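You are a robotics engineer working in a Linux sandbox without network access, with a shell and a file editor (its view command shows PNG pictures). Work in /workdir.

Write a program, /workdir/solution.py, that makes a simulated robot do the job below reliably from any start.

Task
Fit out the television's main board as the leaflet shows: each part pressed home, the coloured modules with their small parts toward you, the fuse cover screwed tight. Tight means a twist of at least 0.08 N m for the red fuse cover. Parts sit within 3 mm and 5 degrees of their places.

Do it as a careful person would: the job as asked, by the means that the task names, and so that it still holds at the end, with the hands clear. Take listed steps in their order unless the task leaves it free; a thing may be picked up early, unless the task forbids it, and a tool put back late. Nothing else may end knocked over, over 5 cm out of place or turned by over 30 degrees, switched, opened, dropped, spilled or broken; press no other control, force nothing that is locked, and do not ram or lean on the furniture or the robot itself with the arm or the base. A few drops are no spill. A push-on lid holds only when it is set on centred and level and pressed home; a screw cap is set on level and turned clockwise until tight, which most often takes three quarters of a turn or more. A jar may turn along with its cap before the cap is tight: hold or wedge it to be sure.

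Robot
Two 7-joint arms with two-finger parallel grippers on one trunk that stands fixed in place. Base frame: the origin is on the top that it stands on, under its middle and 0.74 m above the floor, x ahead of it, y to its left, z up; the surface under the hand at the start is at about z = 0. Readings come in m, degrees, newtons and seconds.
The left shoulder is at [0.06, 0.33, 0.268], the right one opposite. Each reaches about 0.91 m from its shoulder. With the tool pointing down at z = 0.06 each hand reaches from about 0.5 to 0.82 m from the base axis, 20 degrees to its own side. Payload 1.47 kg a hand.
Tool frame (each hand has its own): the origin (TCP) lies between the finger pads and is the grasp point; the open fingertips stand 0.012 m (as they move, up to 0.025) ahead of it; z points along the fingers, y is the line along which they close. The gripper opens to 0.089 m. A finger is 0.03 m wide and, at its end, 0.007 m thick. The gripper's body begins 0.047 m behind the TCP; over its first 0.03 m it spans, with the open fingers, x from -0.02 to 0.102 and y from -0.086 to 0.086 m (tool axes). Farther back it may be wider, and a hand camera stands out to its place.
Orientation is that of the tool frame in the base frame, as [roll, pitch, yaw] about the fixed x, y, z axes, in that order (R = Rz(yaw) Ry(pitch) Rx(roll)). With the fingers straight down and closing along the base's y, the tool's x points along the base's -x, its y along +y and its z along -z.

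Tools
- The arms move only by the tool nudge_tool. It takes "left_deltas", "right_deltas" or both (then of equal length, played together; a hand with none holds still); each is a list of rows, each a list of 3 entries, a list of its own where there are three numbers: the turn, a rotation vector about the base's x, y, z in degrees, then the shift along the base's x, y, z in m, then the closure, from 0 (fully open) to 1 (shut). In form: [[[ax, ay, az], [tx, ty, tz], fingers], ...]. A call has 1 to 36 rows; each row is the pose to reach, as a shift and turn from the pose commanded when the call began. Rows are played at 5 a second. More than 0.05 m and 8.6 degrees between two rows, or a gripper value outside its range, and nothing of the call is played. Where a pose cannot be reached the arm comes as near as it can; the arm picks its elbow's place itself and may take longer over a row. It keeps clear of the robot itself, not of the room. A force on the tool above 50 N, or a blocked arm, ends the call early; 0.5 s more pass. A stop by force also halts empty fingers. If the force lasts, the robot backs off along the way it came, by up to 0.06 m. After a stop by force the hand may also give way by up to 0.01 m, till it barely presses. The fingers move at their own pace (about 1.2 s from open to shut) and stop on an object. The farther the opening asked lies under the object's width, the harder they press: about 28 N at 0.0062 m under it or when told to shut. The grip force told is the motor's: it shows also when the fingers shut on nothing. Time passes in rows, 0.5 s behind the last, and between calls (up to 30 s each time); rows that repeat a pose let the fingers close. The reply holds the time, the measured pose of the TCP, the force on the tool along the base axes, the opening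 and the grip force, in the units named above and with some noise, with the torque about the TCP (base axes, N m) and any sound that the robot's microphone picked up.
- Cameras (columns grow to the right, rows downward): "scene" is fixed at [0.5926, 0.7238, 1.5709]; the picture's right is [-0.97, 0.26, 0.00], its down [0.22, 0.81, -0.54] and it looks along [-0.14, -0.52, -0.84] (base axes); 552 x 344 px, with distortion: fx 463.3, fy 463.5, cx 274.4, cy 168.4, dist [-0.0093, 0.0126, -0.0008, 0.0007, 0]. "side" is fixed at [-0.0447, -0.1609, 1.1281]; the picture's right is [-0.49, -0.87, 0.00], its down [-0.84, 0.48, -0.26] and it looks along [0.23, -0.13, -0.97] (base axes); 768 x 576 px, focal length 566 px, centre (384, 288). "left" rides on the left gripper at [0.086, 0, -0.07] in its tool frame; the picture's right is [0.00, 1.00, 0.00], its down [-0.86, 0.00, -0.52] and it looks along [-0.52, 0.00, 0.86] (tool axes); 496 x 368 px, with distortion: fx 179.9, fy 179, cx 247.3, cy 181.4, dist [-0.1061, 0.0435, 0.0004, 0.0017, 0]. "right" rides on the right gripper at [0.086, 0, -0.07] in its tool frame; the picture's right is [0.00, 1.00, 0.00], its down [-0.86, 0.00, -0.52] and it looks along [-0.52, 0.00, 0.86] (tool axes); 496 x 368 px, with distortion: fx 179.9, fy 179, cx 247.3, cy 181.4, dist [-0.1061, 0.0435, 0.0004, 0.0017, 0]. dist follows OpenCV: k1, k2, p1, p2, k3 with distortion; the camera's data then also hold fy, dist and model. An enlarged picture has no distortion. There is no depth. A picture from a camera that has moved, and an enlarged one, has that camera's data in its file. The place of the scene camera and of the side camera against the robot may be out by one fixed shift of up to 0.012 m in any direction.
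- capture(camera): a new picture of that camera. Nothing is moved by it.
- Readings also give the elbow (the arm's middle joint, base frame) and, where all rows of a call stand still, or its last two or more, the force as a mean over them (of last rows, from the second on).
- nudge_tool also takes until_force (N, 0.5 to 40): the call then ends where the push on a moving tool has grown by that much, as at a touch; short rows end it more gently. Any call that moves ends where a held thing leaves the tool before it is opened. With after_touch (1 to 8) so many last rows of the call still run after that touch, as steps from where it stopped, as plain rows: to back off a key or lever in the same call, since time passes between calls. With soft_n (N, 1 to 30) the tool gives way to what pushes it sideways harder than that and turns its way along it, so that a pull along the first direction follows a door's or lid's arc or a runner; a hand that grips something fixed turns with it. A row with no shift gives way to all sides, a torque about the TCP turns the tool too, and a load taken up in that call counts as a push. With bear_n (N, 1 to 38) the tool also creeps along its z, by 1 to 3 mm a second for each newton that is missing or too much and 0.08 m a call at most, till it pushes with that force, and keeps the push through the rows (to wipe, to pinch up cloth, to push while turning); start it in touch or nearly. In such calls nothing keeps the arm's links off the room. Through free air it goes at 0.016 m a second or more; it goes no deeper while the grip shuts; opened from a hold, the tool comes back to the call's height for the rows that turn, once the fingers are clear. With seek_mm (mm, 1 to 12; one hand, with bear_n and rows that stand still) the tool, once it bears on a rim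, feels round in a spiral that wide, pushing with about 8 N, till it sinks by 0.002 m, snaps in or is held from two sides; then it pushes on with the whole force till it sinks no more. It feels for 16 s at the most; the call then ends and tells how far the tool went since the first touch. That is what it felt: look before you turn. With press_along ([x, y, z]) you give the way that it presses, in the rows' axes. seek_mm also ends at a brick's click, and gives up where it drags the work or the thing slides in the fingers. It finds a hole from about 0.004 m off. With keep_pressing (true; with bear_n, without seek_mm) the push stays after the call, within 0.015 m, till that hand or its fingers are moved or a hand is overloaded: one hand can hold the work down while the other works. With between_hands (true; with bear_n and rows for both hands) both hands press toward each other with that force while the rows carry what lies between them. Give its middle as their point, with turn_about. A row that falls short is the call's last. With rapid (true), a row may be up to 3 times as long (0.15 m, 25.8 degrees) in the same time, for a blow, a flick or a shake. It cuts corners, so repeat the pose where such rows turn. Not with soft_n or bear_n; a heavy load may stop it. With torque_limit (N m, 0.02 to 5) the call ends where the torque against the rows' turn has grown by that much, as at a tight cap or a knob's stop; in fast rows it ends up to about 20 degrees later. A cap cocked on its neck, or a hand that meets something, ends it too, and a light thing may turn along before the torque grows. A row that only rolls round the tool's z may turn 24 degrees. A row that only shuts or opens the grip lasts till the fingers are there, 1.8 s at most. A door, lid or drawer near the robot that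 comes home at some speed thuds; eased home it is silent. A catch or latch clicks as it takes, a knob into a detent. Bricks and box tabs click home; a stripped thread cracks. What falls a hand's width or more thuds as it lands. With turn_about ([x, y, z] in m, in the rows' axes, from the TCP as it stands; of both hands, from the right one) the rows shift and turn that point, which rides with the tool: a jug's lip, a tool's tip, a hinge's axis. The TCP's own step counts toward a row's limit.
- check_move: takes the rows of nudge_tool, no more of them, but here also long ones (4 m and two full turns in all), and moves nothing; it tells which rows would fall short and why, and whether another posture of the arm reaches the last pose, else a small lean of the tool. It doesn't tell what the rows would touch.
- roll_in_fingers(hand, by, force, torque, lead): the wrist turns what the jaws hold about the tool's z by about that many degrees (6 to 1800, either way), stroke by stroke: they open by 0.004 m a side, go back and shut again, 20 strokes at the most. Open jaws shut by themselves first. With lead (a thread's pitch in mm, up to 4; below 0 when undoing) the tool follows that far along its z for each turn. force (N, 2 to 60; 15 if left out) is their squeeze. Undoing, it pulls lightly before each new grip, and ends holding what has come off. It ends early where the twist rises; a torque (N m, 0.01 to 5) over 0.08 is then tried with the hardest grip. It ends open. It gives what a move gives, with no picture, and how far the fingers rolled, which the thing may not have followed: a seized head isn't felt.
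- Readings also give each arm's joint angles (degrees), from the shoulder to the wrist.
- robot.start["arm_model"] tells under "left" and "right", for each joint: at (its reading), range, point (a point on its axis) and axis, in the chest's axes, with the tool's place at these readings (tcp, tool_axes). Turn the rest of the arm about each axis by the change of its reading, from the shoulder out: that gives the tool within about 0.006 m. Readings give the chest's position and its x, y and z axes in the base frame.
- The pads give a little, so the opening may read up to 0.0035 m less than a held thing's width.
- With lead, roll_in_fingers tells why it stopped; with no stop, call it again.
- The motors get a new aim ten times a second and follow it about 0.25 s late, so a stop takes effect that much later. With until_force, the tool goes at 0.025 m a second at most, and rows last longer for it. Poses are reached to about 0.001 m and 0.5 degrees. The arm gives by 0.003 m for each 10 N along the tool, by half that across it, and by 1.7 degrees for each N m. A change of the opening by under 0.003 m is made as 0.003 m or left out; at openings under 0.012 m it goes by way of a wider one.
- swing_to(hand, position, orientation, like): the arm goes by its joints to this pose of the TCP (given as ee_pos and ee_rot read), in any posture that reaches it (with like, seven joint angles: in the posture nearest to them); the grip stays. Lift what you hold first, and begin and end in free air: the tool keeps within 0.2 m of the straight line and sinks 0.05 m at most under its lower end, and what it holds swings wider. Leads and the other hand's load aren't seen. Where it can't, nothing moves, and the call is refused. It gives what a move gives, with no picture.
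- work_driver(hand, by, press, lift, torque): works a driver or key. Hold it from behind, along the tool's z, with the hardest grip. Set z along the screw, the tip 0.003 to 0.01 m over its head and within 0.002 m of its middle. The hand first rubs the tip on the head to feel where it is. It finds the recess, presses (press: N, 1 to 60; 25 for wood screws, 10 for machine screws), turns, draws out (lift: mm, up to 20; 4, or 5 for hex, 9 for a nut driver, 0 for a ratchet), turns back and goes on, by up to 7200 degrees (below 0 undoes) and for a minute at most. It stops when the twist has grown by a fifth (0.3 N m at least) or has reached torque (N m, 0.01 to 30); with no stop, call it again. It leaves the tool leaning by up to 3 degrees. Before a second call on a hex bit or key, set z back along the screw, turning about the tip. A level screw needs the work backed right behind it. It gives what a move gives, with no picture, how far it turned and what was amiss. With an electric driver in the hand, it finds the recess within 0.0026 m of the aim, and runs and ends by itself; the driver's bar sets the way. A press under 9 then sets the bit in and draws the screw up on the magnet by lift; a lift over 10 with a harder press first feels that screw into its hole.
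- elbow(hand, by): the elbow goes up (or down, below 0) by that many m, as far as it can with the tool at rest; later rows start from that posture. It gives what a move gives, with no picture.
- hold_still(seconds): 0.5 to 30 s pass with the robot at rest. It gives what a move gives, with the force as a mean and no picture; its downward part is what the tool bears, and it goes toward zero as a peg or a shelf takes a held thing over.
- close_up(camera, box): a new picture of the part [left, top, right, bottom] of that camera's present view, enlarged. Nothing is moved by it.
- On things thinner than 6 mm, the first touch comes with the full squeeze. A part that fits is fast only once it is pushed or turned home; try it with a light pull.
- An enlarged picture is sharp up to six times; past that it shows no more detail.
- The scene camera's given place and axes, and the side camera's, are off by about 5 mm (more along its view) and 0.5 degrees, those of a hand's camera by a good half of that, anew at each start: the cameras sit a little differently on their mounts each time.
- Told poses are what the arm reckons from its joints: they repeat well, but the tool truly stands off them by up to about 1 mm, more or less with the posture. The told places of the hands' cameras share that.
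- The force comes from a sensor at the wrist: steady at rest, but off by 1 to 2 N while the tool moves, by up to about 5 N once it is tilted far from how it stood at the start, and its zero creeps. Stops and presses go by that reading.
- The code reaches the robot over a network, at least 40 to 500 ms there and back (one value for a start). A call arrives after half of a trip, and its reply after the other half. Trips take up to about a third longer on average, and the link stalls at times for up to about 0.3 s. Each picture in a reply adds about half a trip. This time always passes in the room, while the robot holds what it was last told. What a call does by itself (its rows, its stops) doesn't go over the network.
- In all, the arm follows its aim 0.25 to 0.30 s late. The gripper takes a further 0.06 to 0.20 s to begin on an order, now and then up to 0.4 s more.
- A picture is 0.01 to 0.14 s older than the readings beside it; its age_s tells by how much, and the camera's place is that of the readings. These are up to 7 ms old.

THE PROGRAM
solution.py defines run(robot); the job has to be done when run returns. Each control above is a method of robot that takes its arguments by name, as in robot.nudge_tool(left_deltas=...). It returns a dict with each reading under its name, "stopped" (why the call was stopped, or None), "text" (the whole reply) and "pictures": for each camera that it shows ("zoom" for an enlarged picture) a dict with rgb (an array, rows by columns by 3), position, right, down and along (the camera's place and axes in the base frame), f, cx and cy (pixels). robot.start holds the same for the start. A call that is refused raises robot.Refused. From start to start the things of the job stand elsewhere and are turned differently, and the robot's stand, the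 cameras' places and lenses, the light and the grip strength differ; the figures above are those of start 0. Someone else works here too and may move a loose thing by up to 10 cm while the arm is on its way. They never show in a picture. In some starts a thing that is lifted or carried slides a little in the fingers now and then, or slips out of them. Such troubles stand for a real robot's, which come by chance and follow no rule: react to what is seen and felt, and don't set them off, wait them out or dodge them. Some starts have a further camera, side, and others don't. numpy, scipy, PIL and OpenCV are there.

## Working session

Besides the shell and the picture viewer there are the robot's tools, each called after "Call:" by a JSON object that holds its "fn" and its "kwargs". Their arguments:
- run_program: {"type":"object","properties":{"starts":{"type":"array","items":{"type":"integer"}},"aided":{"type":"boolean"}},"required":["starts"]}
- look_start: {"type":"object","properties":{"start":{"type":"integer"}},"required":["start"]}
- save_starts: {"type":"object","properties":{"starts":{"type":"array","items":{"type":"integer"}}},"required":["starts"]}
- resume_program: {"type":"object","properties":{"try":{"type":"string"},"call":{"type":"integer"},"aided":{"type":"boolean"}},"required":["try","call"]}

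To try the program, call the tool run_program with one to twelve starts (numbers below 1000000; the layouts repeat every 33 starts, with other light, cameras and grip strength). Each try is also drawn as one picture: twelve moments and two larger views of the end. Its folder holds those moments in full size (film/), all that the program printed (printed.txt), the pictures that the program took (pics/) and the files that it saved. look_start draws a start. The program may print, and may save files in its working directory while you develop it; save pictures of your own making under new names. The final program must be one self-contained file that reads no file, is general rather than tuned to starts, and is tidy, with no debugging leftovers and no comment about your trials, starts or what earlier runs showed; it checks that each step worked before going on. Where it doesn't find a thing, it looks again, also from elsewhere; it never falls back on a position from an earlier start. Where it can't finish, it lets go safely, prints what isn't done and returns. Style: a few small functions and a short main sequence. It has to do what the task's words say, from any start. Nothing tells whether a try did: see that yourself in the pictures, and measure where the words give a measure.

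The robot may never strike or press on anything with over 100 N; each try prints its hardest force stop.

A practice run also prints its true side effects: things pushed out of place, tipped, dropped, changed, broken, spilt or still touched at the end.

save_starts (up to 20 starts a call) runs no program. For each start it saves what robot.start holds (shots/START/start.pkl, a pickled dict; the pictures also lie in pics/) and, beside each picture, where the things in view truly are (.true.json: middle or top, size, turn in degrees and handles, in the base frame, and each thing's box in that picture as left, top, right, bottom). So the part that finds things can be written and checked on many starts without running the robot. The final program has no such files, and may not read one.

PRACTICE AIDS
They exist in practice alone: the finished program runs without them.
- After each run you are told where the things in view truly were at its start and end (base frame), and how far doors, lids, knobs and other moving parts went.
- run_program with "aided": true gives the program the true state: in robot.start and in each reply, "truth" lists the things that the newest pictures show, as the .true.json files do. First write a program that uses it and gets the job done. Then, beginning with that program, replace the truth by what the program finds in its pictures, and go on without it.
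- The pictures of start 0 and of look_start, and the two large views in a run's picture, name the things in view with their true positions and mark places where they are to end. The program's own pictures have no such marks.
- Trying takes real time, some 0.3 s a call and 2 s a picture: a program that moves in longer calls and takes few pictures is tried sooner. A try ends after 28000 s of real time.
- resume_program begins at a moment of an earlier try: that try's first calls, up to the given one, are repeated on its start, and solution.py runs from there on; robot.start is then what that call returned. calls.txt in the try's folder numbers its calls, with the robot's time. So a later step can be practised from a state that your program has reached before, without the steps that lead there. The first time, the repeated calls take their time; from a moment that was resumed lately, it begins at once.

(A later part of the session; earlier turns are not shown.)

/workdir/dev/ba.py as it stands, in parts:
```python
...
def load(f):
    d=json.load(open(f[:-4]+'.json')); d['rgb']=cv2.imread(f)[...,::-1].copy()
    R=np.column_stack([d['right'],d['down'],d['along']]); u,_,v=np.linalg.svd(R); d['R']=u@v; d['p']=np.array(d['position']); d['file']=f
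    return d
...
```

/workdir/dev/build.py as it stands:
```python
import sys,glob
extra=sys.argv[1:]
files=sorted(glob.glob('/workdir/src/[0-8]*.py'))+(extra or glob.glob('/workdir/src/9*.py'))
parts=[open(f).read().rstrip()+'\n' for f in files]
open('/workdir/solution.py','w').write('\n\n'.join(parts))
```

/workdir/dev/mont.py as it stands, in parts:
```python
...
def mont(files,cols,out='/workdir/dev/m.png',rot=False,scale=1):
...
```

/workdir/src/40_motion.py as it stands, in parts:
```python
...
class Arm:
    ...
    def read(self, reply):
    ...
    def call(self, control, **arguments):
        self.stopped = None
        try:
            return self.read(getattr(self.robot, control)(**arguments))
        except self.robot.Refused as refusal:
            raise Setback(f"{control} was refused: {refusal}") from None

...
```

Call:
{"fn": "run_program", "kwargs": {"starts": [0,1,2,3], "aided": true}}

```text
start 0: the program crashed; ended at 7 s after 3 calls; force stops 0; side effects: none; picture: runs/012_start0/film.png
truly, at the start (base frame, m): long fuse middle [0.237, -0.675, 0.022], turned -90.0 degrees; copper shield can middle [0.037, -0.096, 0.027], turned 6.0 degrees; copper shield can middle [0.466, -0.112, 0.027], turned -21.0 degrees; red plug-in module middle [0.297, -0.008, 0.032], turned -90.0 degrees; yellow plug-in module middle [0.237, 0.078, 0.032], turned -90.0 degrees; blue plug-in module middle [0.357, 0.078, 0.032], turned -90.0 degrees; green plug-in module middle [0.357, -0.008, 0.032], turned -90.0 degrees; white plug-in module middle [0.297, 0.078, 0.032], turned -90.0 degrees; tuner module middle [0.44, 0.119, 0.009], turned 94.0 degrees; orange relay middle [0.094, -0.433, 0.009], turned 73.0 degrees; orange relay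 middle [0.556, -0.543, 0.009], turned 178.0 degrees; flyback transformer middle [0.528, -0.655, 0.016], turned -70.0 degrees; power transformer middle [0.116, -0.67, 0.018], turned -19.0 degrees; smoothing capacitor middle [0.325, -0.511, 0.012], turned -81.0 degrees; smoothing capacitor middle [0.464, -0.471, 0.012], turned 134.0 degrees; heat sink middle [0.456, -0.244, 0.009], turned 50.0 degrees
truly, at the end (base frame, m): copper shield can middle [0.037, -0.096, 0.027], turned 6.0 degrees; copper shield can middle [0.466, -0.112, 0.027], turned -21.0 degrees; red plug-in module middle [0.297, -0.008, 0.032], turned -90.0 degrees; yellow plug-in module middle [0.237, 0.078, 0.032], turned -90.0 degrees; blue plug-in module middle [0.357, 0.078, 0.032], turned -90.0 degrees; green plug-in module middle [0.357, -0.008, 0.032], turned -90.0 degrees; white plug-in module middle [0.297, 0.078, 0.032], turned -90.0 degrees; tuner module middle [0.44, 0.119, 0.009], turned 94.0 degrees; orange relay middle [0.094, -0.433, 0.009], turned 73.0 degrees; orange relay middle [0.556, -0.543, 0.009], turned 178.0 degrees; flyback transformer middle [0.528, -0.655, 0.016], turned -70.0 degrees; power transformer middle [0.116, -0.67, 0.018], turned -19.0 degrees; smoothing capacitor middle [0.325, -0.511, 0.012], turned -81.0 degrees; smoothing capacitor middle [0.464, -0.471, 0.012], turned 134.0 degrees; heat sink middle [0.456, -0.244, 0.009], turned 50.0 degrees; heat sink middle [0.455, -0.362, 0.009], turned 158.0 degrees
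Traceback (most recent call last):
  File "solution.py", line 696, in run
    for a in cell.arms: snap(a,'wide'); snap(a,'bench',box([.4,-.15,0],.3,.5))
                        ~~~~^^^^^^^^^^
  File "solution.py", line 687, in snap
    v=a.snapshot(pts); k=len(data)
  File "solution.py", line 608, in snapshot
    return View(self.call("close_up", camera=self.side, box=box)["pictures"]["zoom"], self.mount)
                ~~~~~~~~~^^^^^^^^^^^^^^^^^^^^^^^^^^^^^^^^^^^^^^^
  File "solution.py", line 558, in call
    return self.read(getattr(self.robot, control)(**arguments))
           ~~~~~~~~~^^^^^^^^^^^^^^^^^^^^^^^^^^^^^^^^^^^^^^^^^^^
  File "solution.py", line 692, in read
    return rd(self,r)
  File "solution.py", line 548, in read
    self.tcp = pose(reading("ee_pos"), Rotation.from_euler("xyz", reading("ee_rot"), degrees=True).as_matrix())
                    ~~~~~~~^^^^^^^^^^
  File "solution.py", line 547, in reading
    return np.array(reply[f"{self.side}_{name}"], float)
                    ~~~~~^^^^^^^^^^^^^^^^^^^^^^^
KeyError: 'left_ee_pos'

start 1: the program crashed; ended at 8 s after 3 calls; force stops 0; side effects: none; picture: runs/012_start1/film.png
truly, at the start (base frame, m): long fuse middle [0.287, -0.525, 0.022], turned -90.0 degrees; copper shield can middle [0.508, -0.008, 0.027], turned -175.0 degrees; copper shield can middle [0.422, 0.305, 0.027], turned 103.0 degrees; red plug-in module middle [0.347, 0.142, 0.032], turned -90.0 degrees; yellow plug-in module middle [0.287, 0.228, 0.032], turned -90.0 degrees; blue plug-in module middle [0.407, 0.228, 0.032], turned -90.0 degrees; green plug-in module middle [0.407, 0.142, 0.032], turned -90.0 degrees; white plug-in module middle [0.347, 0.228, 0.032], turned -90.0 degrees; tuner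 module middle [0.521, 0.165, 0.009], turned 40.0 degrees; orange relay middle [0.229, -0.278, 0.009], turned 101.0 degrees; orange relay middle [0.52, -0.463, 0.009], turned -133.0 degrees; flyback transformer middle [0.525, -0.389, 0.016], turned -82.0 degrees; power transformer middle [0.678, -0.437, 0.018], turned 46.0 degrees; smoothing capacitor middle [0.294, -0.601, 0.012], turned -118.0 degrees; smoothing capacitor middle [0.535, -0.221, 0.012], turned 78.0 degrees; heat sink middle [0.207, -0.333, 0.009], turned 10.0 degrees
truly, at the end (base frame, m): copper shield can middle [0.508, -0.008, 0.027], turned -175.0 degrees; copper shield can middle [0.422, 0.305, 0.027], turned 103.0 degrees; red plug-in module middle [0.347, 0.142, 0.032], turned -90.0 degrees; yellow plug-in module middle [0.287, 0.228, 0.032], turned -90.0 degrees; blue plug-in module middle [0.407, 0.228, 0.032], turned -90.0 degrees; green plug-in module middle [0.407, 0.142, 0.032], turned -90.0 degrees; white plug-in module middle [0.347, 0.228, 0.032], turned -90.0 degrees; tuner module middle [0.521, 0.165, 0.009], turned 40.0 degrees; orange relay middle [0.229, -0.278, 0.009], turned 101.0 degrees; orange relay middle [0.52, -0.463, 0.009], turned -133.0 degrees; flyback transformer middle [0.525, -0.389, 0.016], turned -82.0 degrees; power transformer middle [0.678, -0.437, 0.018], turned 46.0 degrees; smoothing capacitor middle [0.294, -0.601, 0.012], turned -118.0 degrees; smoothing capacitor middle [0.535, -0.221, 0.012], turned 78.0 degrees; heat sink middle [0.207, -0.333, 0.009], turned 10.0 degrees; heat sink middle [0.535, -0.124, 0.009], turned -162.0 degrees
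Traceback (most recent call last):
  File "solution.py", line 696, in run
    for a in cell.arms: snap(a,'wide'); snap(a,'bench',box([.4,-.15,0],.3,.5))
                        ~~~~^^^^^^^^^^
  File "solution.py", line 687, in snap
    v=a.snapshot(pts); k=len(data)
  File "solution.py", line 608, in snapshot
    return View(self.call("close_up", camera=self.side, box=box)["pictures"]["zoom"], self.mount)
                ~~~~~~~~~^^^^^^^^^^^^^^^^^^^^^^^^^^^^^^^^^^^^^^^
  File "solution.py", line 558, in call
    return self.read(getattr(self.robot, control)(**arguments))
           ~~~~~~~~~^^^^^^^^^^^^^^^^^^^^^^^^^^^^^^^^^^^^^^^^^^^
  File "solution.py", line 692, in read
    return rd(self,r)
  File "solution.py", line 548, in read
    self.tcp = pose(reading("ee_pos"), Rotation.from_euler("xyz", reading("ee_rot"), degrees=True).as_matrix())
                    ~~~~~~~^^^^^^^^^^
  File "solution.py", line 547, in reading
    return np.array(reply[f"{self.side}_{name}"], float)
                    ~~~~~^^^^^^^^^^^^^^^^^^^^^^^
KeyError: 'left_ee_pos'

start 2: the program crashed; ended at 9 s after 4 calls; force stops 0; side effects: none; picture: runs/012_start2/film.png
truly, at the start (base frame, m): long fuse middle [0.287, -0.325, 0.022], turned -90.0 degrees; copper shield can middle [0.5, 0.511, 0.027], turned 97.0 degrees; copper shield can middle [0.131, 0.475, 0.027], turned -122.0 degrees; red plug-in module middle [0.347, 0.342, 0.032], turned -90.0 degrees; yellow plug-in module middle [0.287, 0.428, 0.032], turned -90.0 degrees; blue plug-in module middle [0.407, 0.428, 0.032], turned -90.0 degrees; green plug-in module middle [0.407, 0.342, 0.032], turned -90.0 degrees; white plug-in module middle [0.347, 0.428, 0.032], turned -90.0 degrees; tuner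 module middle [0.406, 0.272, 0.012], turned -86.0 degrees; orange relay middle [0.131, -0.213, 0.009], turned 38.0 degrees; orange relay middle [0.666, -0.209, 0.009], turned 136.0 degrees; flyback transformer middle [0.353, -0.177, 0.022], turned -105.0 degrees; power transformer middle [0.399, -0.428, 0.018], turned -68.0 degrees; smoothing capacitor middle [0.505, -0.127, 0.012], turned 19.0 degrees; smoothing capacitor middle [0.422, -0.245, 0.013], turned 131.0 degrees; heat sink middle [0.483, -0.049, 0.009], turned 165.0 degrees
truly, at the end (base frame, m): long fuse middle [0.287, -0.325, 0.022], turned -90.0 degrees; copper shield can middle [0.5, 0.511, 0.027], turned 97.0 degrees; copper shield can middle [0.131, 0.475, 0.027], turned -122.0 degrees; red plug-in module middle [0.347, 0.342, 0.032], turned -90.0 degrees; yellow plug-in module middle [0.287, 0.428, 0.032], turned -90.0 degrees; blue plug-in module middle [0.407, 0.428, 0.032], turned -90.0 degrees; green plug-in module middle [0.407, 0.342, 0.032], turned -90.0 degrees; white plug-in module middle [0.347, 0.428, 0.032], turned -90.0 degrees; tuner module middle [0.406, 0.272, 0.012], turned -86.0 degrees; orange relay middle [0.131, -0.213, 0.009], turned 38.0 degrees; orange relay middle [0.666, -0.209, 0.009], turned 136.0 degrees; flyback transformer middle [0.353, -0.177, 0.022], turned -105.0 degrees; power transformer middle [0.399, -0.428, 0.018], turned -68.0 degrees; smoothing capacitor middle [0.505, -0.127, 0.012], turned 19.0 degrees; smoothing capacitor middle [0.422, -0.245, 0.013], turned 131.0 degrees; heat sink middle [0.483, -0.049, 0.009], turned 165.0 degrees
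Traceback (most recent call last):
  File "solution.py", line 696, in run
    for a in cell.arms: snap(a,'wide'); snap(a,'bench',box([.4,-.15,0],.3,.5))
                        ~~~~^^^^^^^^^^
  File "solution.py", line 687, in snap
    v=a.snapshot(pts); k=len(data)
  File "solution.py", line 608, in snapshot
    return View(self.call("close_up", camera=self.side, box=box)["pictures"]["zoom"], self.mount)
                ~~~~~~~~~^^^^^^^^^^^^^^^^^^^^^^^^^^^^^^^^^^^^^^^
  File "solution.py", line 558, in call
    return self.read(getattr(self.robot, control)(**arguments))
           ~~~~~~~~~^^^^^^^^^^^^^^^^^^^^^^^^^^^^^^^^^^^^^^^^^^^
  File "solution.py", line 692, in read
    return rd(self,r)
  File "solution.py", line 548, in read
    self.tcp = pose(reading("ee_pos"), Rotation.from_euler("xyz", reading("ee_rot"), degrees=True).as_matrix())
                    ~~~~~~~^^^^^^^^^^
  File "solution.py", line 547, in reading
    return np.array(reply[f"{self.side}_{name}"], float)
                    ~~~~~^^^^^^^^^^^^^^^^^^^^^^^
KeyError: 'left_ee_pos'

start 3: the program crashed; ended at 7 s after 4 calls; force stops 0; side effects: none; picture: runs/012_start3/film.png
truly, at the start (base frame, m): copper shield can middle [0.583, 0.071, 0.027], turned -144.0 degrees; copper shield can middle [0.161, -0.051, 0.027], turned -34.0 degrees; red plug-in module middle [0.347, -0.058, 0.032], turned -90.0 degrees; yellow plug-in module middle [0.287, 0.028, 0.032], turned -90.0 degrees; blue plug-in module middle [0.407, 0.028, 0.032], turned -90.0 degrees; green plug-in module middle [0.407, -0.058, 0.032], turned -90.0 degrees; white plug-in module middle [0.347, 0.028, 0.032], turned -90.0 degrees; tuner module middle [0.106, 0.078, 0.009], turned -54.0 degrees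; orange relay middle [0.211, -0.707, 0.009], turned -177.0 degrees; orange relay middle [0.166, -0.399, 0.009], turned 40.0 degrees; flyback transformer middle [0.597, -0.681, 0.016], turned -125.0 degrees; power transformer middle [0.456, -0.628, 0.018], turned -149.0 degrees; smoothing capacitor middle [0.458, -0.79, 0.012], turned 56.0 degrees; smoothing capacitor middle [0.364, -0.8, 0.013], turned -116.0 degrees; heat sink middle [0.61, -0.758, 0.009], turned 147.0 degrees; heat sink middle [0.154, -0.569, 0.009], turned -141.0 degrees
truly, at the end (base frame, m): copper shield can middle [0.583, 0.071, 0.027], turned -144.0 degrees; copper shield can middle [0.161, -0.051, 0.027], turned -34.0 degrees; red plug-in module middle [0.347, -0.058, 0.032], turned -90.0 degrees; yellow plug-in module middle [0.287, 0.028, 0.032], turned -90.0 degrees; blue plug-in module middle [0.407, 0.028, 0.032], turned -90.0 degrees; green plug-in module middle [0.407, -0.058, 0.032], turned -90.0 degrees; white plug-in module middle [0.347, 0.028, 0.032], turned -90.0 degrees; tuner module middle [0.106, 0.078, 0.009], turned -54.0 degrees; orange relay middle [0.211, -0.707, 0.009], turned -177.0 degrees; orange relay middle [0.166, -0.399, 0.009], turned 40.0 degrees; flyback transformer middle [0.597, -0.681, 0.016], turned -125.0 degrees; power transformer middle [0.456, -0.628, 0.018], turned -149.0 degrees; smoothing capacitor middle [0.458, -0.79, 0.012], turned 56.0 degrees; smoothing capacitor middle [0.364, -0.8, 0.013], turned -116.0 degrees; heat sink middle [0.61, -0.758, 0.009], turned 147.0 degrees; heat sink middle [0.154, -0.569, 0.009], turned -141.0 degrees
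Traceback (most recent call last):
  File "solution.py", line 696, in run
    for a in cell.arms: snap(a,'wide'); snap(a,'bench',box([.4,-.15,0],.3,.5))
                        ~~~~^^^^^^^^^^
  File "solution.py", line 687, in snap
    v=a.snapshot(pts); k=len(data)
  File "solution.py", line 608, in snapshot
    return View(self.call("close_up", camera=self.side, box=box)["pictures"]["zoom"], self.mount)
                ~~~~~~~~~^^^^^^^^^^^^^^^^^^^^^^^^^^^^^^^^^^^^^^^
  File "solution.py", line 558, in call
    return self.read(getattr(self.robot, control)(**arguments))
           ~~~~~~~~~^^^^^^^^^^^^^^^^^^^^^^^^^^^^^^^^^^^^^^^^^^^
  File "solution.py", line 692, in read
    return rd(self,r)
  File "solution.py", line 548, in read
    self.tcp = pose(reading("ee_pos"), Rotation.from_euler("xyz", reading("ee_rot"), degrees=True).as_matrix())
                    ~~~~~~~^^^^^^^^^^
  File "solution.py", line 547, in reading
    return np.array(reply[f"{self.side}_{name}"], float)
                    ~~~~~^^^^^^^^^^^^^^^^^^^^^^^
KeyError: 'left_ee_pos'
```

```bash
cd /workdir && python3 - <<'E'
s=open('src/40_motion.py').read()
s=s.replace('self.call("close_up", camera=self.side, box=box)','self.robot.close_up(camera=self.side, box=box)')
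open('src/40_motion.py','w').write(s)
E
rm -rf runs/012*; python3 dev/build.py dev/s8.py
```

```text
(no output)
```

Call:
{"fn": "run_program", "kwargs": {"starts": [0,2,3,6,8,9,15,18,21,24,25,27], "aided": true}}

```text
start 0: the program crashed; ended at 93 s after 89 calls; force stops 0; side effects: mb red is still touched; picture: runs/013_start0/film.png
truly, at the start (base frame, m): long fuse middle [0.237, -0.675, 0.022], turned -90.0 degrees; copper shield can middle [0.037, -0.096, 0.027], turned 6.0 degrees; copper shield can middle [0.466, -0.112, 0.027], turned -21.0 degrees; red plug-in module middle [0.297, -0.008, 0.032], turned -90.0 degrees; yellow plug-in module middle [0.237, 0.078, 0.032], turned -90.0 degrees; blue plug-in module middle [0.357, 0.078, 0.032], turned -90.0 degrees; green plug-in module middle [0.357, -0.008, 0.032], turned -90.0 degrees; white plug-in module middle [0.297, 0.078, 0.032], turned -90.0 degrees; tuner module middle [0.44, 0.119, 0.009], turned 94.0 degrees; orange relay middle [0.094, -0.433, 0.009], turned 73.0 degrees; orange relay middle [0.556, -0.543, 0.009], turned 178.0 degrees; flyback transformer middle [0.528, -0.655, 0.016], turned -70.0 degrees; power transformer middle [0.116, -0.67, 0.018], turned -19.0 degrees; smoothing capacitor middle [0.325, -0.511, 0.012], turned -81.0 degrees; smoothing capacitor middle [0.464, -0.471, 0.012], turned 134.0 degrees; heat sink middle [0.456, -0.244, 0.009], turned 50.0 degrees
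truly, at the end (base frame, m): copper shield can middle [0.037, -0.096, 0.027], turned 6.0 degrees; copper shield can middle [0.466, -0.112, 0.027], turned -21.0 degrees; red plug-in module middle [0.236, 0.214, 0.139], turned -1.0 degrees; yellow plug-in module middle [0.237, 0.078, 0.032], turned -90.0 degrees; blue plug-in module middle [0.357, 0.078, 0.032], turned -90.0 degrees; green plug-in module middle [0.357, -0.008, 0.032], turned -90.0 degrees; white plug-in module middle [0.297, 0.078, 0.032], turned -90.0 degrees; tuner module middle [0.44, 0.119, 0.009], turned 94.0 degrees; orange relay middle [0.094, -0.433, 0.009], turned 73.0 degrees; orange relay middle [0.556, -0.543, 0.009], turned 178.0 degrees; flyback transformer middle [0.528, -0.655, 0.016], turned -70.0 degrees; power transformer middle [0.116, -0.67, 0.018], turned -19.0 degrees; smoothing capacitor middle [0.325, -0.511, 0.012], turned -81.0 degrees; smoothing capacitor middle [0.464, -0.471, 0.012], turned 134.0 degrees; heat sink middle [0.456, -0.244, 0.009], turned 50.0 degrees; heat sink middle [0.455, -0.362, 0.009], turned 158.0 degrees
Traceback (most recent call last):
  File "solution.py", line 725, in run
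    T=pose([.2,.25,.15])@DOWN; cell.travel(a,reachable('left',[T],h,O,a.joints)[1]); cell.travel(a,reachable('left',[pose([.45,0.1,.15])@turn(Z,180)@DOWN],h,O,a.joints)[1])
                               ~~~~~~~~~~~^^^^^^^^^^^^^^^^^^^^^^^^^^^^^^^^^^^^^^^^^
  File "solution.py", line 662, in travel
    raise Setback(f"the {arm.side} arm can't get there: {trouble}")
<run_path>.Setback: the left arm can't get there: swing_to was refused: it found no way there; nothing moved

start 2: the program ran to its end; ended at 61 s after 44 calls; force stops 0; side effects: none; picture: runs/013_start2/film.png
truly, at the start (base frame, m): long fuse middle [0.287, -0.325, 0.022], turned -90.0 degrees; copper shield can middle [0.5, 0.511, 0.027], turned 97.0 degrees; copper shield can middle [0.131, 0.475, 0.027], turned -122.0 degrees; red plug-in module middle [0.347, 0.342, 0.032], turned -90.0 degrees; yellow plug-in module middle [0.287, 0.428, 0.032], turned -90.0 degrees; blue plug-in module middle [0.407, 0.428, 0.032], turned -90.0 degrees; green plug-in module middle [0.407, 0.342, 0.032], turned -90.0 degrees; white plug-in module middle [0.347, 0.428, 0.032], turned -90.0 degrees; tuner module middle [0.406, 0.272, 0.012], turned -86.0 degrees; orange relay middle [0.131, -0.213, 0.009], turned 38.0 degrees; orange relay middle [0.666, -0.209, 0.009], turned 136.0 degrees; flyback transformer middle [0.353, -0.177, 0.022], turned -105.0 degrees; power transformer middle [0.399, -0.428, 0.018], turned -68.0 degrees; smoothing capacitor middle [0.505, -0.127, 0.012], turned 19.0 degrees; smoothing capacitor middle [0.422, -0.245, 0.013], turned 131.0 degrees; heat sink middle [0.483, -0.049, 0.009], turned 165.0 degrees
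truly, at the end (base frame, m): long fuse middle [0.287, -0.325, 0.022], turned -90.0 degrees; copper shield can middle [0.5, 0.511, 0.027], turned 97.0 degrees; copper shield can middle [0.131, 0.475, 0.027], turned -122.0 degrees; red plug-in module middle [0.347, 0.342, 0.032], turned -90.0 degrees; yellow plug-in module middle [0.287, 0.428, 0.032], turned -90.0 degrees; blue plug-in module middle [0.407, 0.428, 0.032], turned -90.0 degrees; green plug-in module middle [0.407, 0.342, 0.032], turned -90.0 degrees; white plug-in module middle [0.347, 0.428, 0.032], turned -90.0 degrees; tuner module middle [0.406, 0.272, 0.012], turned -86.0 degrees; orange relay middle [0.131, -0.213, 0.009], turned 38.0 degrees; orange relay middle [0.666, -0.209, 0.009], turned 136.0 degrees; flyback transformer middle [0.353, -0.177, 0.022], turned -105.0 degrees; power transformer middle [0.399, -0.428, 0.018], turned -68.0 degrees; smoothing capacitor middle [0.505, -0.127, 0.012], turned 19.0 degrees; smoothing capacitor middle [0.422, -0.245, 0.013], turned 131.0 degrees; heat sink middle [0.483, -0.049, 0.009], turned 165.0 degrees

start 3: the program ran to its end; ended at 52 s after 44 calls; force stops 0; side effects: none; picture: runs/013_start3/film.png
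truly, at the start (base frame, m): copper shield can middle [0.583, 0.071, 0.027], turned -144.0 degrees; copper shield can middle [0.161, -0.051, 0.027], turned -34.0 degrees; red plug-in module middle [0.347, -0.058, 0.032], turned -90.0 degrees; yellow plug-in module middle [0.287, 0.028, 0.032], turned -90.0 degrees; blue plug-in module middle [0.407, 0.028, 0.032], turned -90.0 degrees; green plug-in module middle [0.407, -0.058, 0.032], turned -90.0 degrees; white plug-in module middle [0.347, 0.028, 0.032], turned -90.0 degrees; tuner module middle [0.106, 0.078, 0.009], turned -54.0 degrees; orange relay middle [0.211, -0.707, 0.009], turned -177.0 degrees; orange relay middle [0.166, -0.399, 0.009], turned 40.0 degrees; flyback transformer middle [0.597, -0.681, 0.016], turned -125.0 degrees; power transformer middle [0.456, -0.628, 0.018], turned -149.0 degrees; smoothing capacitor middle [0.458, -0.79, 0.012], turned 56.0 degrees; smoothing capacitor middle [0.364, -0.8, 0.013], turned -116.0 degrees; heat sink middle [0.61, -0.758, 0.009], turned 147.0 degrees; heat sink middle [0.154, -0.569, 0.009], turned -141.0 degrees
truly, at the end (base frame, m): copper shield can middle [0.583, 0.071, 0.027], turned -144.0 degrees; copper shield can middle [0.161, -0.051, 0.027], turned -34.0 degrees; red plug-in module middle [0.347, -0.058, 0.032], turned -90.0 degrees; yellow plug-in module middle [0.287, 0.028, 0.032], turned -90.0 degrees; blue plug-in module middle [0.407, 0.028, 0.032], turned -90.0 degrees; green plug-in module middle [0.407, -0.058, 0.032], turned -90.0 degrees; white plug-in module middle [0.347, 0.028, 0.032], turned -90.0 degrees; tuner module middle [0.106, 0.078, 0.009], turned -54.0 degrees; orange relay middle [0.211, -0.707, 0.009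], turned -177.0 degrees; orange relay middle [0.166, -0.399, 0.009], turned 40.0 degrees; flyback transformer middle [0.597, -0.681, 0.016], turned -125.0 degrees; power transformer middle [0.456, -0.628, 0.018], turned -149.0 degrees; smoothing capacitor middle [0.458, -0.79, 0.012], turned 56.0 degrees; smoothing capacitor middle [0.364, -0.8, 0.013], turned -116.0 degrees; heat sink middle [0.61, -0.758, 0.009], turned 147.0 degrees; heat sink middle [0.154, -0.569, 0.009], turned -141.0 degrees

start 6: the program ran to its end; ended at 64 s after 43 calls; force stops 0; side effects: none; picture: runs/013_start6/film.png
truly, at the start (base frame, m): long fuse middle [0.287, -0.325, 0.022], turned -90.0 degrees; copper shield can middle [0.388, 0.523, 0.027], turned -159.0 degrees; copper shield can middle [0.515, 0.154, 0.027], turned -97.0 degrees; red plug-in module middle [0.347, 0.342, 0.032], turned -90.0 degrees; yellow plug-in module middle [0.287, 0.428, 0.032], turned -90.0 degrees; blue plug-in module middle [0.407, 0.428, 0.032], turned -90.0 degrees; green plug-in module middle [0.407, 0.342, 0.032], turned -90.0 degrees; white plug-in module middle [0.347, 0.428, 0.032], turned -90.0 degrees; tuner module middle [0.46, 0.343, 0.009], turned 74.0 degrees; orange relay middle [0.5, -0.389, 0.009], turned 171.0 degrees; orange relay middle [0.131, -0.053, 0.009], turned 155.0 degrees; flyback transformer middle [0.217, 0.062, 0.016], turned 153.0 degrees; power transformer middle [0.505, 0.043, 0.018], turned -109.0 degrees; smoothing capacitor middle [0.579, -0.258, 0.012], turned -23.0 degrees; smoothing capacitor middle [0.182, -0.279, 0.012], turned -178.0 degrees; heat sink middle [0.24, -0.035, 0.009], turned 72.0 degrees
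truly, at the end (base frame, m): copper shield can middle [0.388, 0.523, 0.027], turned -159.0 degrees; copper shield can middle [0.515, 0.154, 0.027], turned -97.0 degrees; red plug-in module middle [0.347, 0.342, 0.032], turned -90.0 degrees; yellow plug-in module middle [0.287, 0.428, 0.032], turned -90.0 degrees; blue plug-in module middle [0.407, 0.428, 0.032], turned -90.0 degrees; green plug-in module middle [0.407, 0.342, 0.032], turned -90.0 degrees; white plug-in module middle [0.347, 0.428, 0.032], turned -90.0 degrees; tuner module middle [0.46, 0.343, 0.009], turned 74.0 degrees; orange relay middle [0.5, -0.389, 0.009], turned 171.0 degrees; orange relay middle [0.131, -0.053, 0.009], turned 155.0 degrees; flyback transformer middle [0.217, 0.062, 0.016], turned 153.0 degrees; power transformer middle [0.505, 0.043, 0.018], turned -109.0 degrees; smoothing capacitor middle [0.579, -0.258, 0.012], turned -23.0 degrees; smoothing capacitor middle [0.182, -0.279, 0.012], turned -178.0 degrees; heat sink middle [0.24, -0.035, 0.009], turned 72.0 degrees; heat sink middle [0.512, -0.189, 0.009], turned -85.0 degrees

start 8: the program ran to its end; ended at 53 s after 43 calls; force stops 0; side effects: none; picture: runs/013_start8/film.png
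truly, at the start (base frame, m): copper shield can middle [0.523, 0.238, 0.027], turned -64.0 degrees; copper shield can middle [0.323, 0.328, 0.027], turned -166.0 degrees; red plug-in module middle [0.347, 0.142, 0.032], turned -90.0 degrees; yellow plug-in module middle [0.287, 0.228, 0.032], turned -90.0 degrees; blue plug-in module middle [0.407, 0.228, 0.032], turned -90.0 degrees; green plug-in module middle [0.407, 0.142, 0.032], turned -90.0 degrees; white plug-in module middle [0.347, 0.228, 0.032], turned -90.0 degrees; tuner module middle [0.598, 0.161, 0.009], turned 85.0 degrees; orange relay middle [0.225, -0.595, 0.009], turned -86.0 degrees; orange relay middle [0.234, -0.249, 0.009], turned 175.0 degrees; flyback transformer middle [0.118, -0.562, 0.016], turned -83.0 degrees; power transformer middle [0.24, -0.497, 0.021], turned 74.0 degrees; smoothing capacitor middle [0.524, -0.283, 0.012], turned -112.0 degrees; smoothing capacitor middle [0.529, -0.354, 0.012], turned -2.0 degrees; heat sink middle [0.49, -0.117, 0.009], turned -134.0 degrees; heat sink middle [0.507, -0.578, 0.009], turned -91.0 degrees
truly, at the end (base frame, m): copper shield can middle [0.523, 0.238, 0.027], turned -64.0 degrees; copper shield can middle [0.323, 0.328, 0.027], turned -166.0 degrees; red plug-in module middle [0.347, 0.142, 0.032], turned -90.0 degrees; yellow plug-in module middle [0.287, 0.228, 0.032], turned -90.0 degrees; blue plug-in module middle [0.407, 0.228, 0.032], turned -90.0 degrees; green plug-in module middle [0.407, 0.142, 0.032], turned -90.0 degrees; white plug-in module middle [0.347, 0.228, 0.032], turned -90.0 degrees; tuner module middle [0.598, 0.161, 0.009], turned 85.0 degrees; orange relay middle [0.225, -0.595, 0.009], turned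 -86.0 degrees; orange relay middle [0.234, -0.249, 0.009], turned 175.0 degrees; flyback transformer middle [0.118, -0.562, 0.016], turned -83.0 degrees; power transformer middle [0.24, -0.497, 0.021], turned 74.0 degrees; smoothing capacitor middle [0.524, -0.283, 0.012], turned -112.0 degrees; smoothing capacitor middle [0.529, -0.354, 0.012], turned -2.0 degrees; heat sink middle [0.49, -0.117, 0.009], turned -134.0 degrees; heat sink middle [0.507, -0.578, 0.009], turned -91.0 degrees

start 9: the program ran to its end; ended at 67 s after 44 calls; force stops 0; side effects: none; picture: runs/013_start9/film.png
truly, at the start (base frame, m): long fuse middle [0.187, -0.325, 0.022], turned -90.0 degrees; copper shield can middle [0.394, 0.371, 0.027], turned -27.0 degrees; copper shield can middle [0.387, 0.502, 0.027], turned -118.0 degrees; red plug-in module middle [0.247, 0.342, 0.032], turned -90.0 degrees; yellow plug-in module middle [0.187, 0.428, 0.032], turned -90.0 degrees; blue plug-in module middle [0.307, 0.428, 0.032], turned -90.0 degrees; green plug-in module middle [0.307, 0.342, 0.032], turned -90.0 degrees; white plug-in module middle [0.247, 0.428, 0.032], turned -90.0 degrees; tuner module middle [0.256, 0.514, 0.009], turned 167.0 degrees; orange relay middle [0.225, -0.269, 0.015], turned 122.0 degrees; orange relay middle [0.218, -0.141, 0.009], turned 47.0 degrees; flyback transformer middle [0.397, 0.095, 0.016], turned 72.0 degrees; power transformer middle [0.381, -0.297, 0.018], turned 36.0 degrees; smoothing capacitor middle [0.503, -0.339, 0.012], turned 60.0 degrees; smoothing capacitor middle [0.377, -0.162, 0.012], turned 163.0 degrees; heat sink middle [0.108, 0.063, 0.009], turned 31.0 degrees
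truly, at the end (base frame, m): long fuse middle [0.187, -0.325, 0.022], turned -90.0 degrees; copper shield can middle [0.394, 0.371, 0.027], turned -27.0 degrees; copper shield can middle [0.387, 0.502, 0.027], turned -118.0 degrees; red plug-in module middle [0.247, 0.342, 0.032], turned -90.0 degrees; yellow plug-in module middle [0.187, 0.428, 0.032], turned -90.0 degrees; blue plug-in module middle [0.307, 0.428, 0.032], turned -90.0 degrees; green plug-in module middle [0.307, 0.342, 0.032], turned -90.0 degrees; white plug-in module middle [0.247, 0.428, 0.032], turned -90.0 degrees; tuner module middle [0.256, 0.514, 0.009], turned 167.0 degrees; orange relay middle [0.225, -0.269, 0.015], turned 122.0 degrees; orange relay middle [0.218, -0.141, 0.009], turned 47.0 degrees; flyback transformer middle [0.397, 0.095, 0.016], turned 72.0 degrees; power transformer middle [0.381, -0.297, 0.018], turned 36.0 degrees; smoothing capacitor middle [0.503, -0.339, 0.012], turned 60.0 degrees; smoothing capacitor middle [0.377, -0.162, 0.012], turned 163.0 degrees; heat sink middle [0.108, 0.063, 0.009], turned 31.0 degrees

start 15: the program ran to its end; ended at 53 s after 43 calls; force stops 0; side effects: none; picture: runs/013_start15/film.png
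truly, at the start (base frame, m): long fuse middle [0.287, -0.325, 0.022], turned -90.0 degrees; copper shield can middle [0.637, 0.424, 0.027], turned 64.0 degrees; copper shield can middle [0.529, 0.516, 0.027], turned 144.0 degrees; red plug-in module middle [0.347, 0.342, 0.032], turned -90.0 degrees; yellow plug-in module middle [0.287, 0.428, 0.032], turned -90.0 degrees; blue plug-in module middle [0.407, 0.428, 0.032], turned -90.0 degrees; green plug-in module middle [0.407, 0.342, 0.032], turned -90.0 degrees; white plug-in module middle [0.347, 0.428, 0.032], turned -90.0 degrees; tuner module middle [0.314, 0.333, 0.03], turned -90.0 degrees; orange relay middle [0.135, 0.0, 0.009], turned 26.0 degrees; orange relay middle [0.154, -0.267, 0.009], turned 32.0 degrees; flyback transformer middle [0.527, -0.067, 0.016], turned 135.0 degrees; power transformer middle [0.218, 0.093, 0.018], turned 149.0 degrees; smoothing capacitor middle [0.41, -0.469, 0.012], turned -53.0 degrees; smoothing capacitor middle [0.39, -0.415, 0.012], turned 99.0 degrees; heat sink middle [0.152, -0.11, 0.009], turned 141.0 degrees
truly, at the end (base frame, m): copper shield can middle [0.637, 0.424, 0.027], turned 64.0 degrees; copper shield can middle [0.529, 0.516, 0.027], turned 144.0 degrees; red plug-in module middle [0.347, 0.342, 0.032], turned -90.0 degrees; yellow plug-in module middle [0.287, 0.428, 0.032], turned -90.0 degrees; blue plug-in module middle [0.407, 0.428, 0.032], turned -90.0 degrees; green plug-in module middle [0.407, 0.342, 0.032], turned -90.0 degrees; white plug-in module middle [0.347, 0.428, 0.032], turned -90.0 degrees; tuner module middle [0.314, 0.333, 0.03], turned -90.0 degrees; orange relay middle [0.135, 0.0, 0.009], turned 26.0 degrees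; orange relay middle [0.154, -0.267, 0.009], turned 32.0 degrees; flyback transformer middle [0.527, -0.067, 0.016], turned 135.0 degrees; power transformer middle [0.218, 0.093, 0.018], turned 149.0 degrees; smoothing capacitor middle [0.41, -0.469, 0.012], turned -53.0 degrees; smoothing capacitor middle [0.39, -0.415, 0.012], turned 99.0 degrees; heat sink middle [0.152, -0.11, 0.009], turned 141.0 degrees; heat sink middle [0.511, 0.11, 0.009], turned 65.0 degrees

start 18: the program ran to its end; ended at 48 s after 43 calls; force stops 0; side effects: none; picture: runs/013_start18/film.png
truly, at the start (base frame, m): long fuse middle [0.287, -0.325, 0.022], turned -90.0 degrees; copper shield can middle [0.642, 0.372, 0.027], turned -135.0 degrees; copper shield can middle [0.507, 0.315, 0.027], turned 15.0 degrees; red plug-in module middle [0.347, 0.342, 0.032], turned -90.0 degrees; yellow plug-in module middle [0.287, 0.428, 0.032], turned -90.0 degrees; blue plug-in module middle [0.407, 0.428, 0.032], turned -90.0 degrees; green plug-in module middle [0.407, 0.342, 0.032], turned -90.0 degrees; white plug-in module middle [0.347, 0.428, 0.032], turned -90.0 degrees; tuner module middle [0.432, 0.269, 0.009], turned -174.0 degrees; orange relay middle [0.488, 0.035, 0.009], turned 65.0 degrees; orange relay middle [0.44, -0.22, 0.009], turned 91.0 degrees; flyback transformer middle [0.143, -0.005, 0.016], turned -46.0 degrees; power transformer middle [0.654, -0.218, 0.018], turned 37.0 degrees; smoothing capacitor middle [0.498, -0.126, 0.012], turned 148.0 degrees; smoothing capacitor middle [0.238, -0.307, 0.012], turned 136.0 degrees; heat sink middle [0.484, 0.163, 0.009], turned -83.0 degrees
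truly, at the end (base frame, m): long fuse middle [0.287, -0.325, 0.022], turned -90.0 degrees; copper shield can middle [0.642, 0.372, 0.027], turned -135.0 degrees; copper shield can middle [0.507, 0.315, 0.027], turned 15.0 degrees; red plug-in module middle [0.347, 0.342, 0.032], turned -90.0 degrees; yellow plug-in module middle [0.287, 0.428, 0.032], turned -90.0 degrees; blue plug-in module middle [0.407, 0.428, 0.032], turned -90.0 degrees; green plug-in module middle [0.407, 0.342, 0.032], turned -90.0 degrees; white plug-in module middle [0.347, 0.428, 0.032], turned -90.0 degrees; tuner module middle [0.432, 0.269, 0.009], turned -174.0 degrees; orange relay middle [0.488, 0.035, 0.009], turned 65.0 degrees; orange relay middle [0.44, -0.22, 0.009], turned 91.0 degrees; flyback transformer middle [0.143, -0.005, 0.016], turned -46.0 degrees; power transformer middle [0.654, -0.218, 0.018], turned 37.0 degrees; smoothing capacitor middle [0.498, -0.126, 0.012], turned 148.0 degrees; smoothing capacitor middle [0.238, -0.307, 0.012], turned 136.0 degrees; heat sink middle [0.484, 0.163, 0.009], turned -83.0 degrees

start 21: the program ran to its end; ended at 55 s after 45 calls; force stops 0; side effects: none; picture: runs/013_start21/film.png
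truly, at the start (base frame, m): copper shield can middle [0.519, -0.146, 0.027], turned 98.0 degrees; copper shield can middle [0.484, -0.036, 0.027], turned 167.0 degrees; red plug-in module middle [0.347, 0.042, 0.032], turned -90.0 degrees; yellow plug-in module middle [0.287, 0.128, 0.032], turned -90.0 degrees; blue plug-in module middle [0.407, 0.128, 0.032], turned -90.0 degrees; green plug-in module middle [0.407, 0.042, 0.032], turned -90.0 degrees; white plug-in module middle [0.347, 0.128, 0.032], turned -90.0 degrees; tuner module middle [0.273, -0.01, 0.014], turned -42.0 degrees; orange relay middle [0.234, -0.734, 0.009], turned -143.0 degrees; orange relay middle [0.142, -0.471, 0.009], turned 166.0 degrees; flyback transformer middle [0.49, -0.302, 0.016], turned -177.0 degrees; power transformer middle [0.461, -0.588, 0.018], turned -131.0 degrees; smoothing capacitor middle [0.382, -0.671, 0.012], turned -73.0 degrees; smoothing capacitor middle [0.516, -0.461, 0.012], turned 175.0 degrees; heat sink middle [0.529, -0.38, 0.009], turned -166.0 degrees; heat sink middle [0.133, -0.584, 0.009], turned -51.0 degrees
truly, at the end (base frame, m): copper shield can middle [0.519, -0.146, 0.027], turned 98.0 degrees; copper shield can middle [0.484, -0.036, 0.027], turned 167.0 degrees; red plug-in module middle [0.347, 0.042, 0.032], turned -90.0 degrees; yellow plug-in module middle [0.287, 0.128, 0.032], turned -90.0 degrees; blue plug-in module middle [0.407, 0.128, 0.032], turned -90.0 degrees; green plug-in module middle [0.407, 0.042, 0.032], turned -90.0 degrees; white plug-in module middle [0.347, 0.128, 0.032], turned -90.0 degrees; tuner module middle [0.273, -0.01, 0.014], turned -42.0 degrees; orange relay middle [0.234, -0.734, 0.009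], turned -143.0 degrees; orange relay middle [0.142, -0.471, 0.009], turned 166.0 degrees; flyback transformer middle [0.49, -0.302, 0.016], turned -177.0 degrees; power transformer middle [0.461, -0.588, 0.018], turned -131.0 degrees; smoothing capacitor middle [0.382, -0.671, 0.012], turned -73.0 degrees; smoothing capacitor middle [0.516, -0.461, 0.012], turned 175.0 degrees; heat sink middle [0.529, -0.38, 0.009], turned -166.0 degrees; heat sink middle [0.133, -0.584, 0.009], turned -51.0 degrees

start 24: the program ran to its end; ended at 61 s after 43 calls; force stops 0; side effects: none; picture: runs/013_start24/film.png
truly, at the start (base frame, m): long fuse middle [0.287, -0.325, 0.022], turned -90.0 degrees; copper shield can middle [0.45, 0.272, 0.028], turned -58.0 degrees; copper shield can middle [0.567, 0.291, 0.027], turned 93.0 degrees; red plug-in module middle [0.347, 0.342, 0.032], turned -90.0 degrees; yellow plug-in module middle [0.287, 0.428, 0.032], turned -90.0 degrees; blue plug-in module middle [0.407, 0.428, 0.032], turned -90.0 degrees; green plug-in module middle [0.407, 0.342, 0.032], turned -90.0 degrees; white plug-in module middle [0.347, 0.428, 0.032], turned -90.0 degrees; tuner module middle [0.218, -0.002, 0.009], turned -71.0 degrees; orange relay middle [0.404, -0.279, 0.013], turned 82.0 degrees; orange relay middle [0.166, -0.116, 0.009], turned 50.0 degrees; flyback transformer middle [0.278, -0.423, 0.016], turned -34.0 degrees; power transformer middle [0.423, -0.184, 0.018], turned -88.0 degrees; smoothing capacitor middle [0.548, -0.284, 0.012], turned -172.0 degrees; smoothing capacitor middle [0.329, -0.148, 0.012], turned 144.0 degrees; heat sink middle [0.377, -0.403, 0.009], turned 89.0 degrees
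truly, at the end (base frame, m): long fuse middle [0.287, -0.325, 0.022], turned -90.0 degrees; copper shield can middle [0.45, 0.272, 0.028], turned -58.0 degrees; copper shield can middle [0.567, 0.291, 0.027], turned 93.0 degrees; red plug-in module middle [0.347, 0.342, 0.032], turned -90.0 degrees; yellow plug-in module middle [0.287, 0.428, 0.032], turned -90.0 degrees; blue plug-in module middle [0.407, 0.428, 0.032], turned -90.0 degrees; green plug-in module middle [0.407, 0.342, 0.032], turned -90.0 degrees; white plug-in module middle [0.347, 0.428, 0.032], turned -90.0 degrees; tuner module middle [0.218, -0.002, 0.009], turned -71.0 degrees; orange relay middle [0.404, -0.279, 0.013], turned 82.0 degrees; orange relay middle [0.166, -0.116, 0.009], turned 50.0 degrees; flyback transformer middle [0.278, -0.423, 0.016], turned -34.0 degrees; power transformer middle [0.423, -0.184, 0.018], turned -88.0 degrees; smoothing capacitor middle [0.548, -0.284, 0.012], turned -172.0 degrees; smoothing capacitor middle [0.329, -0.148, 0.012], turned 144.0 degrees; heat sink middle [0.377, -0.403, 0.009], turned 89.0 degrees

start 25: the program ran to its end; ended at 52 s after 43 calls; force stops 0; side effects: none; picture: runs/013_start25/film.png
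truly, at the start (base frame, m): long fuse middle [0.287, -0.325, 0.022], turned -90.0 degrees; copper shield can middle [0.133, 0.524, 0.027], turned -59.0 degrees; copper shield can middle [0.476, 0.257, 0.027], turned 5.0 degrees; red plug-in module middle [0.347, 0.342, 0.032], turned -90.0 degrees; yellow plug-in module middle [0.287, 0.428, 0.032], turned -90.0 degrees; blue plug-in module middle [0.407, 0.428, 0.032], turned -90.0 degrees; green plug-in module middle [0.407, 0.342, 0.032], turned -90.0 degrees; white plug-in module middle [0.347, 0.428, 0.032], turned -90.0 degrees; tuner module middle [0.507, 0.515, 0.009], turned 67.0 degrees; orange relay middle [0.252, -0.302, 0.013], turned -175.0 degrees; orange relay middle [0.237, 0.024, 0.009], turned -171.0 degrees; flyback transformer middle [0.636, -0.302, 0.016], turned -138.0 degrees; power transformer middle [0.183, -0.374, 0.018], turned -99.0 degrees; smoothing capacitor middle [0.513, -0.309, 0.012], turned -32.0 degrees; smoothing capacitor middle [0.195, -0.161, 0.012], turned 88.0 degrees; heat sink middle [0.606, -0.188, 0.009], turned 136.0 degrees
truly, at the end (base frame, m): long fuse middle [0.287, -0.325, 0.022], turned -90.0 degrees; copper shield can middle [0.133, 0.524, 0.027], turned -59.0 degrees; copper shield can middle [0.476, 0.257, 0.027], turned 5.0 degrees; red plug-in module middle [0.347, 0.342, 0.032], turned -90.0 degrees; yellow plug-in module middle [0.287, 0.428, 0.032], turned -90.0 degrees; blue plug-in module middle [0.407, 0.428, 0.032], turned -90.0 degrees; green plug-in module middle [0.407, 0.342, 0.032], turned -90.0 degrees; white plug-in module middle [0.347, 0.428, 0.032], turned -90.0 degrees; tuner module middle [0.507, 0.515, 0.009], turned 67.0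 degrees; orange relay middle [0.252, -0.302, 0.013], turned -175.0 degrees; orange relay middle [0.237, 0.024, 0.009], turned -171.0 degrees; flyback transformer middle [0.636, -0.302, 0.016], turned -138.0 degrees; power transformer middle [0.183, -0.374, 0.018], turned -99.0 degrees; smoothing capacitor middle [0.513, -0.309, 0.012], turned -32.0 degrees; smoothing capacitor middle [0.195, -0.161, 0.012], turned 88.0 degrees; heat sink middle [0.606, -0.188, 0.009], turned 136.0 degrees

start 27: the program ran to its end; ended at 59 s after 43 calls; force stops 0; side effects: none; picture: runs/013_start27/film.png
truly, at the start (base frame, m): long fuse middle [0.287, -0.325, 0.022], turned -90.0 degrees; copper shield can middle [0.504, 0.285, 0.027], turned -86.0 degrees; copper shield can middle [0.518, 0.166, 0.027], turned 103.0 degrees; red plug-in module middle [0.347, 0.342, 0.032], turned -90.0 degrees; yellow plug-in module middle [0.287, 0.428, 0.032], turned -90.0 degrees; blue plug-in module middle [0.407, 0.428, 0.032], turned -90.0 degrees; green plug-in module middle [0.407, 0.342, 0.032], turned -90.0 degrees; white plug-in module middle [0.347, 0.428, 0.032], turned -90.0 degrees; tuner module middle [0.324, 0.276, 0.013], turned 82.0 degrees; orange relay middle [0.547, -0.344, 0.009], turned 82.0 degrees; orange relay middle [0.344, -0.4, 0.009], turned 88.0 degrees; flyback transformer middle [0.249, -0.192, 0.019], turned -37.0 degrees; power transformer middle [0.414, -0.457, 0.018], turned 91.0 degrees; smoothing capacitor middle [0.512, -0.058, 0.012], turned 144.0 degrees; smoothing capacitor middle [0.098, -0.207, 0.012], turned -176.0 degrees; heat sink middle [0.481, -0.207, 0.009], turned 175.0 degrees
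truly, at the end (base frame, m): long fuse middle [0.287, -0.325, 0.022], turned -90.0 degrees; copper shield can middle [0.504, 0.285, 0.027], turned -86.0 degrees; copper shield can middle [0.518, 0.166, 0.027], turned 103.0 degrees; red plug-in module middle [0.347, 0.342, 0.032], turned -90.0 degrees; yellow plug-in module middle [0.287, 0.428, 0.032], turned -90.0 degrees; blue plug-in module middle [0.407, 0.428, 0.032], turned -90.0 degrees; green plug-in module middle [0.407, 0.342, 0.032], turned -90.0 degrees; white plug-in module middle [0.347, 0.428, 0.032], turned -90.0 degrees; tuner module middle [0.324, 0.276, 0.013], turned 82.0 degrees; orange relay middle [0.547, -0.344, 0.009], turned 82.0 degrees; orange relay middle [0.344, -0.4, 0.009], turned 88.0 degrees; flyback transformer middle [0.249, -0.192, 0.019], turned -37.0 degrees; power transformer middle [0.414, -0.457, 0.018], turned 91.0 degrees; smoothing capacitor middle [0.512, -0.058, 0.012], turned 144.0 degrees; smoothing capacitor middle [0.098, -0.207, 0.012], turned -176.0 degrees; heat sink middle [0.481, -0.207, 0.009], turned 175.0 degrees
```

```bash
cd /workdir; cut -c1-200 runs/013_start0/log.txt; grep -h . runs/013_start*/log.txt | grep -v frac | grep -E 'wall|no view|arm' | tr '\n' ';' | cut -c1-900; tail -45 runs/013_start0/calls.txt | awk '{printf "%s %s; ",$2,$4}'
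cat >> dev/core.py <<'E'
def dataset(run):
    d=pickle.load(open(run+'/data.pkl','rb'))
    for v in d['views']: v['pic']['rgb']=cv2.imdecode(v['pic']['rgb'],1)
    return d
E
cat > dev/t6.py <<'E'
from core import *
d=dataset('runs/013_start24'); print([(v['tag'],v['pic']['rgb'].shape) for v in d['views']][:6])
mont([v['pic']['rgb'][...,::-1] for v in d['views']],5,scale=0.78)
E
python3 dev/t6.py
```

```text
wall 44.05152726173401
frac 1 swing_to was refused: it found no way there; nothing moved [-30.5  28.5 -34.2  97.2 -72.3   1.2 -70.8] [ 469.5 -271.3  271.7]
frac 0.9 swing_to was refused: it found no way there; nothing moved [-29.2  28.7 -36.   97.8 -80.3  -4.9 -62.7] [ 483.4 -249.8  261.6]
frac 1.15 swing_to was refused: it found no way there; nothing moved [-32.5  28.2 -31.5  96.4 -60.2  10.4 -83. ] [ 441.5 -294.1  276.6]
frac 0.7 ok [ 0.2  0.2 -0.2 -0.3 -0.6 -0.1  0.8] [ 492.7 -196.7  228.9]
back ok [ 0.9  0.4 -1.3  0.2  0.7 -0.2 -0.5] [297.1  -8.4 149.2]
frac 0.5 ok [-0.7 -0.1  0.9 -0.4 -0.4  0.   0.1] [ 471.1 -137.1  189.1]
back ok [ 0.4  0.3 -0.8  0.1  0.6 -0.2 -0.6] [297.1  -8.4 149.2]
frac 0.25 ok [ 0.3  0.1 -0.3 -0.   0.1 -0.1 -0.2] [400.4 -65.9 151.1]
back ok [ 0.7  0.4 -1.2  0.2  0.9 -0.2 -0.9] [297.1  -8.4 149.2]
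frac 2 swing_to was refused: it found no way there; nothing moved [ -43.7   26.7  -16.2   91.7    8.1   62.7 -152. ] [ 382.6 -164.7  171.7]
lean 30 swing_to was refused: it found no way there; nothing moved [ -64.9   12.1    2.3  106.5   12.8   88.3 -156. ] [297.1  -8.4 199.2]
lean -30 ok [-0.   1.2 -1.   0.4  2.3 -0.4 -2.2] [297.1  -8.4 199.2]
lean 60 swing_to was refused: it found no way there; nothing moved [  86.7  -41.5 -144.4   81.8    9.   114.5 -144. ] [297.1  -8.4 199.2]
lean -60 ok [ 0.2  0.2 -0.9  0.6  3.2  0.3 -4. ] [297.1  -8.4 199.2]
wall 44.05152726173401;wall 44.33022093772888;wall 39.513665199279785;wall 49.891923666000366;wall 44.8088321685791;wall 47.596362829208374;wall 41.8282253742218;wall 48.70088481903076;wall 45.4293007850647;wall 51.25646495819092;wall 45.816728353500366;wall 52.75004029273987;
43.5 nudge_tool; 43.6 close_up; 44.4 swing_to; 46.7 swing_to; 46.8 close_up; 46.9 close_up; 47.0 close_up; 47.0 close_up; 47.1 close_up; 47.3 close_up; 47.4 close_up; 47.5 close_up; 50.1 swing_to; 51.7 swing_to; 53.1 swing_to; 54.6 swing_to; 56.1 swing_to; 57.6 swing_to; 59.4 nudge_tool; 61.0 nudge_tool; 62.4 nudge_tool; 64.0 nudge_tool; 66.2 swing_to; 68.1 swing_to; 69.7 swing_to; 71.3 swing_to; 72.5 swing_to; 73.7 swing_to; 75.7 swing_to; 77.3 swing_to; 79.2 swing_to; 80.2 swing_to; 81.1 swing_to; 82.0 swing_to; 83.1 swing_to; 84.1 swing_to; 85.3 swing_to; 86.4 swing_to; 87.4 swing_to; 88.4 swing_to; 89.4 swing_to; 90.3 swing_to; 91.1 swing_to; 92.2 swing_to; 93.1 swing_to; [('wide', (369, 496, 3)), ('bench', (369, 496, 3)), ('wide', (369, 496, 3)), ('bench', (369, 496, 3)), ('board', (369, 496, 3)), ('board', (369, 496, 3))]
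```

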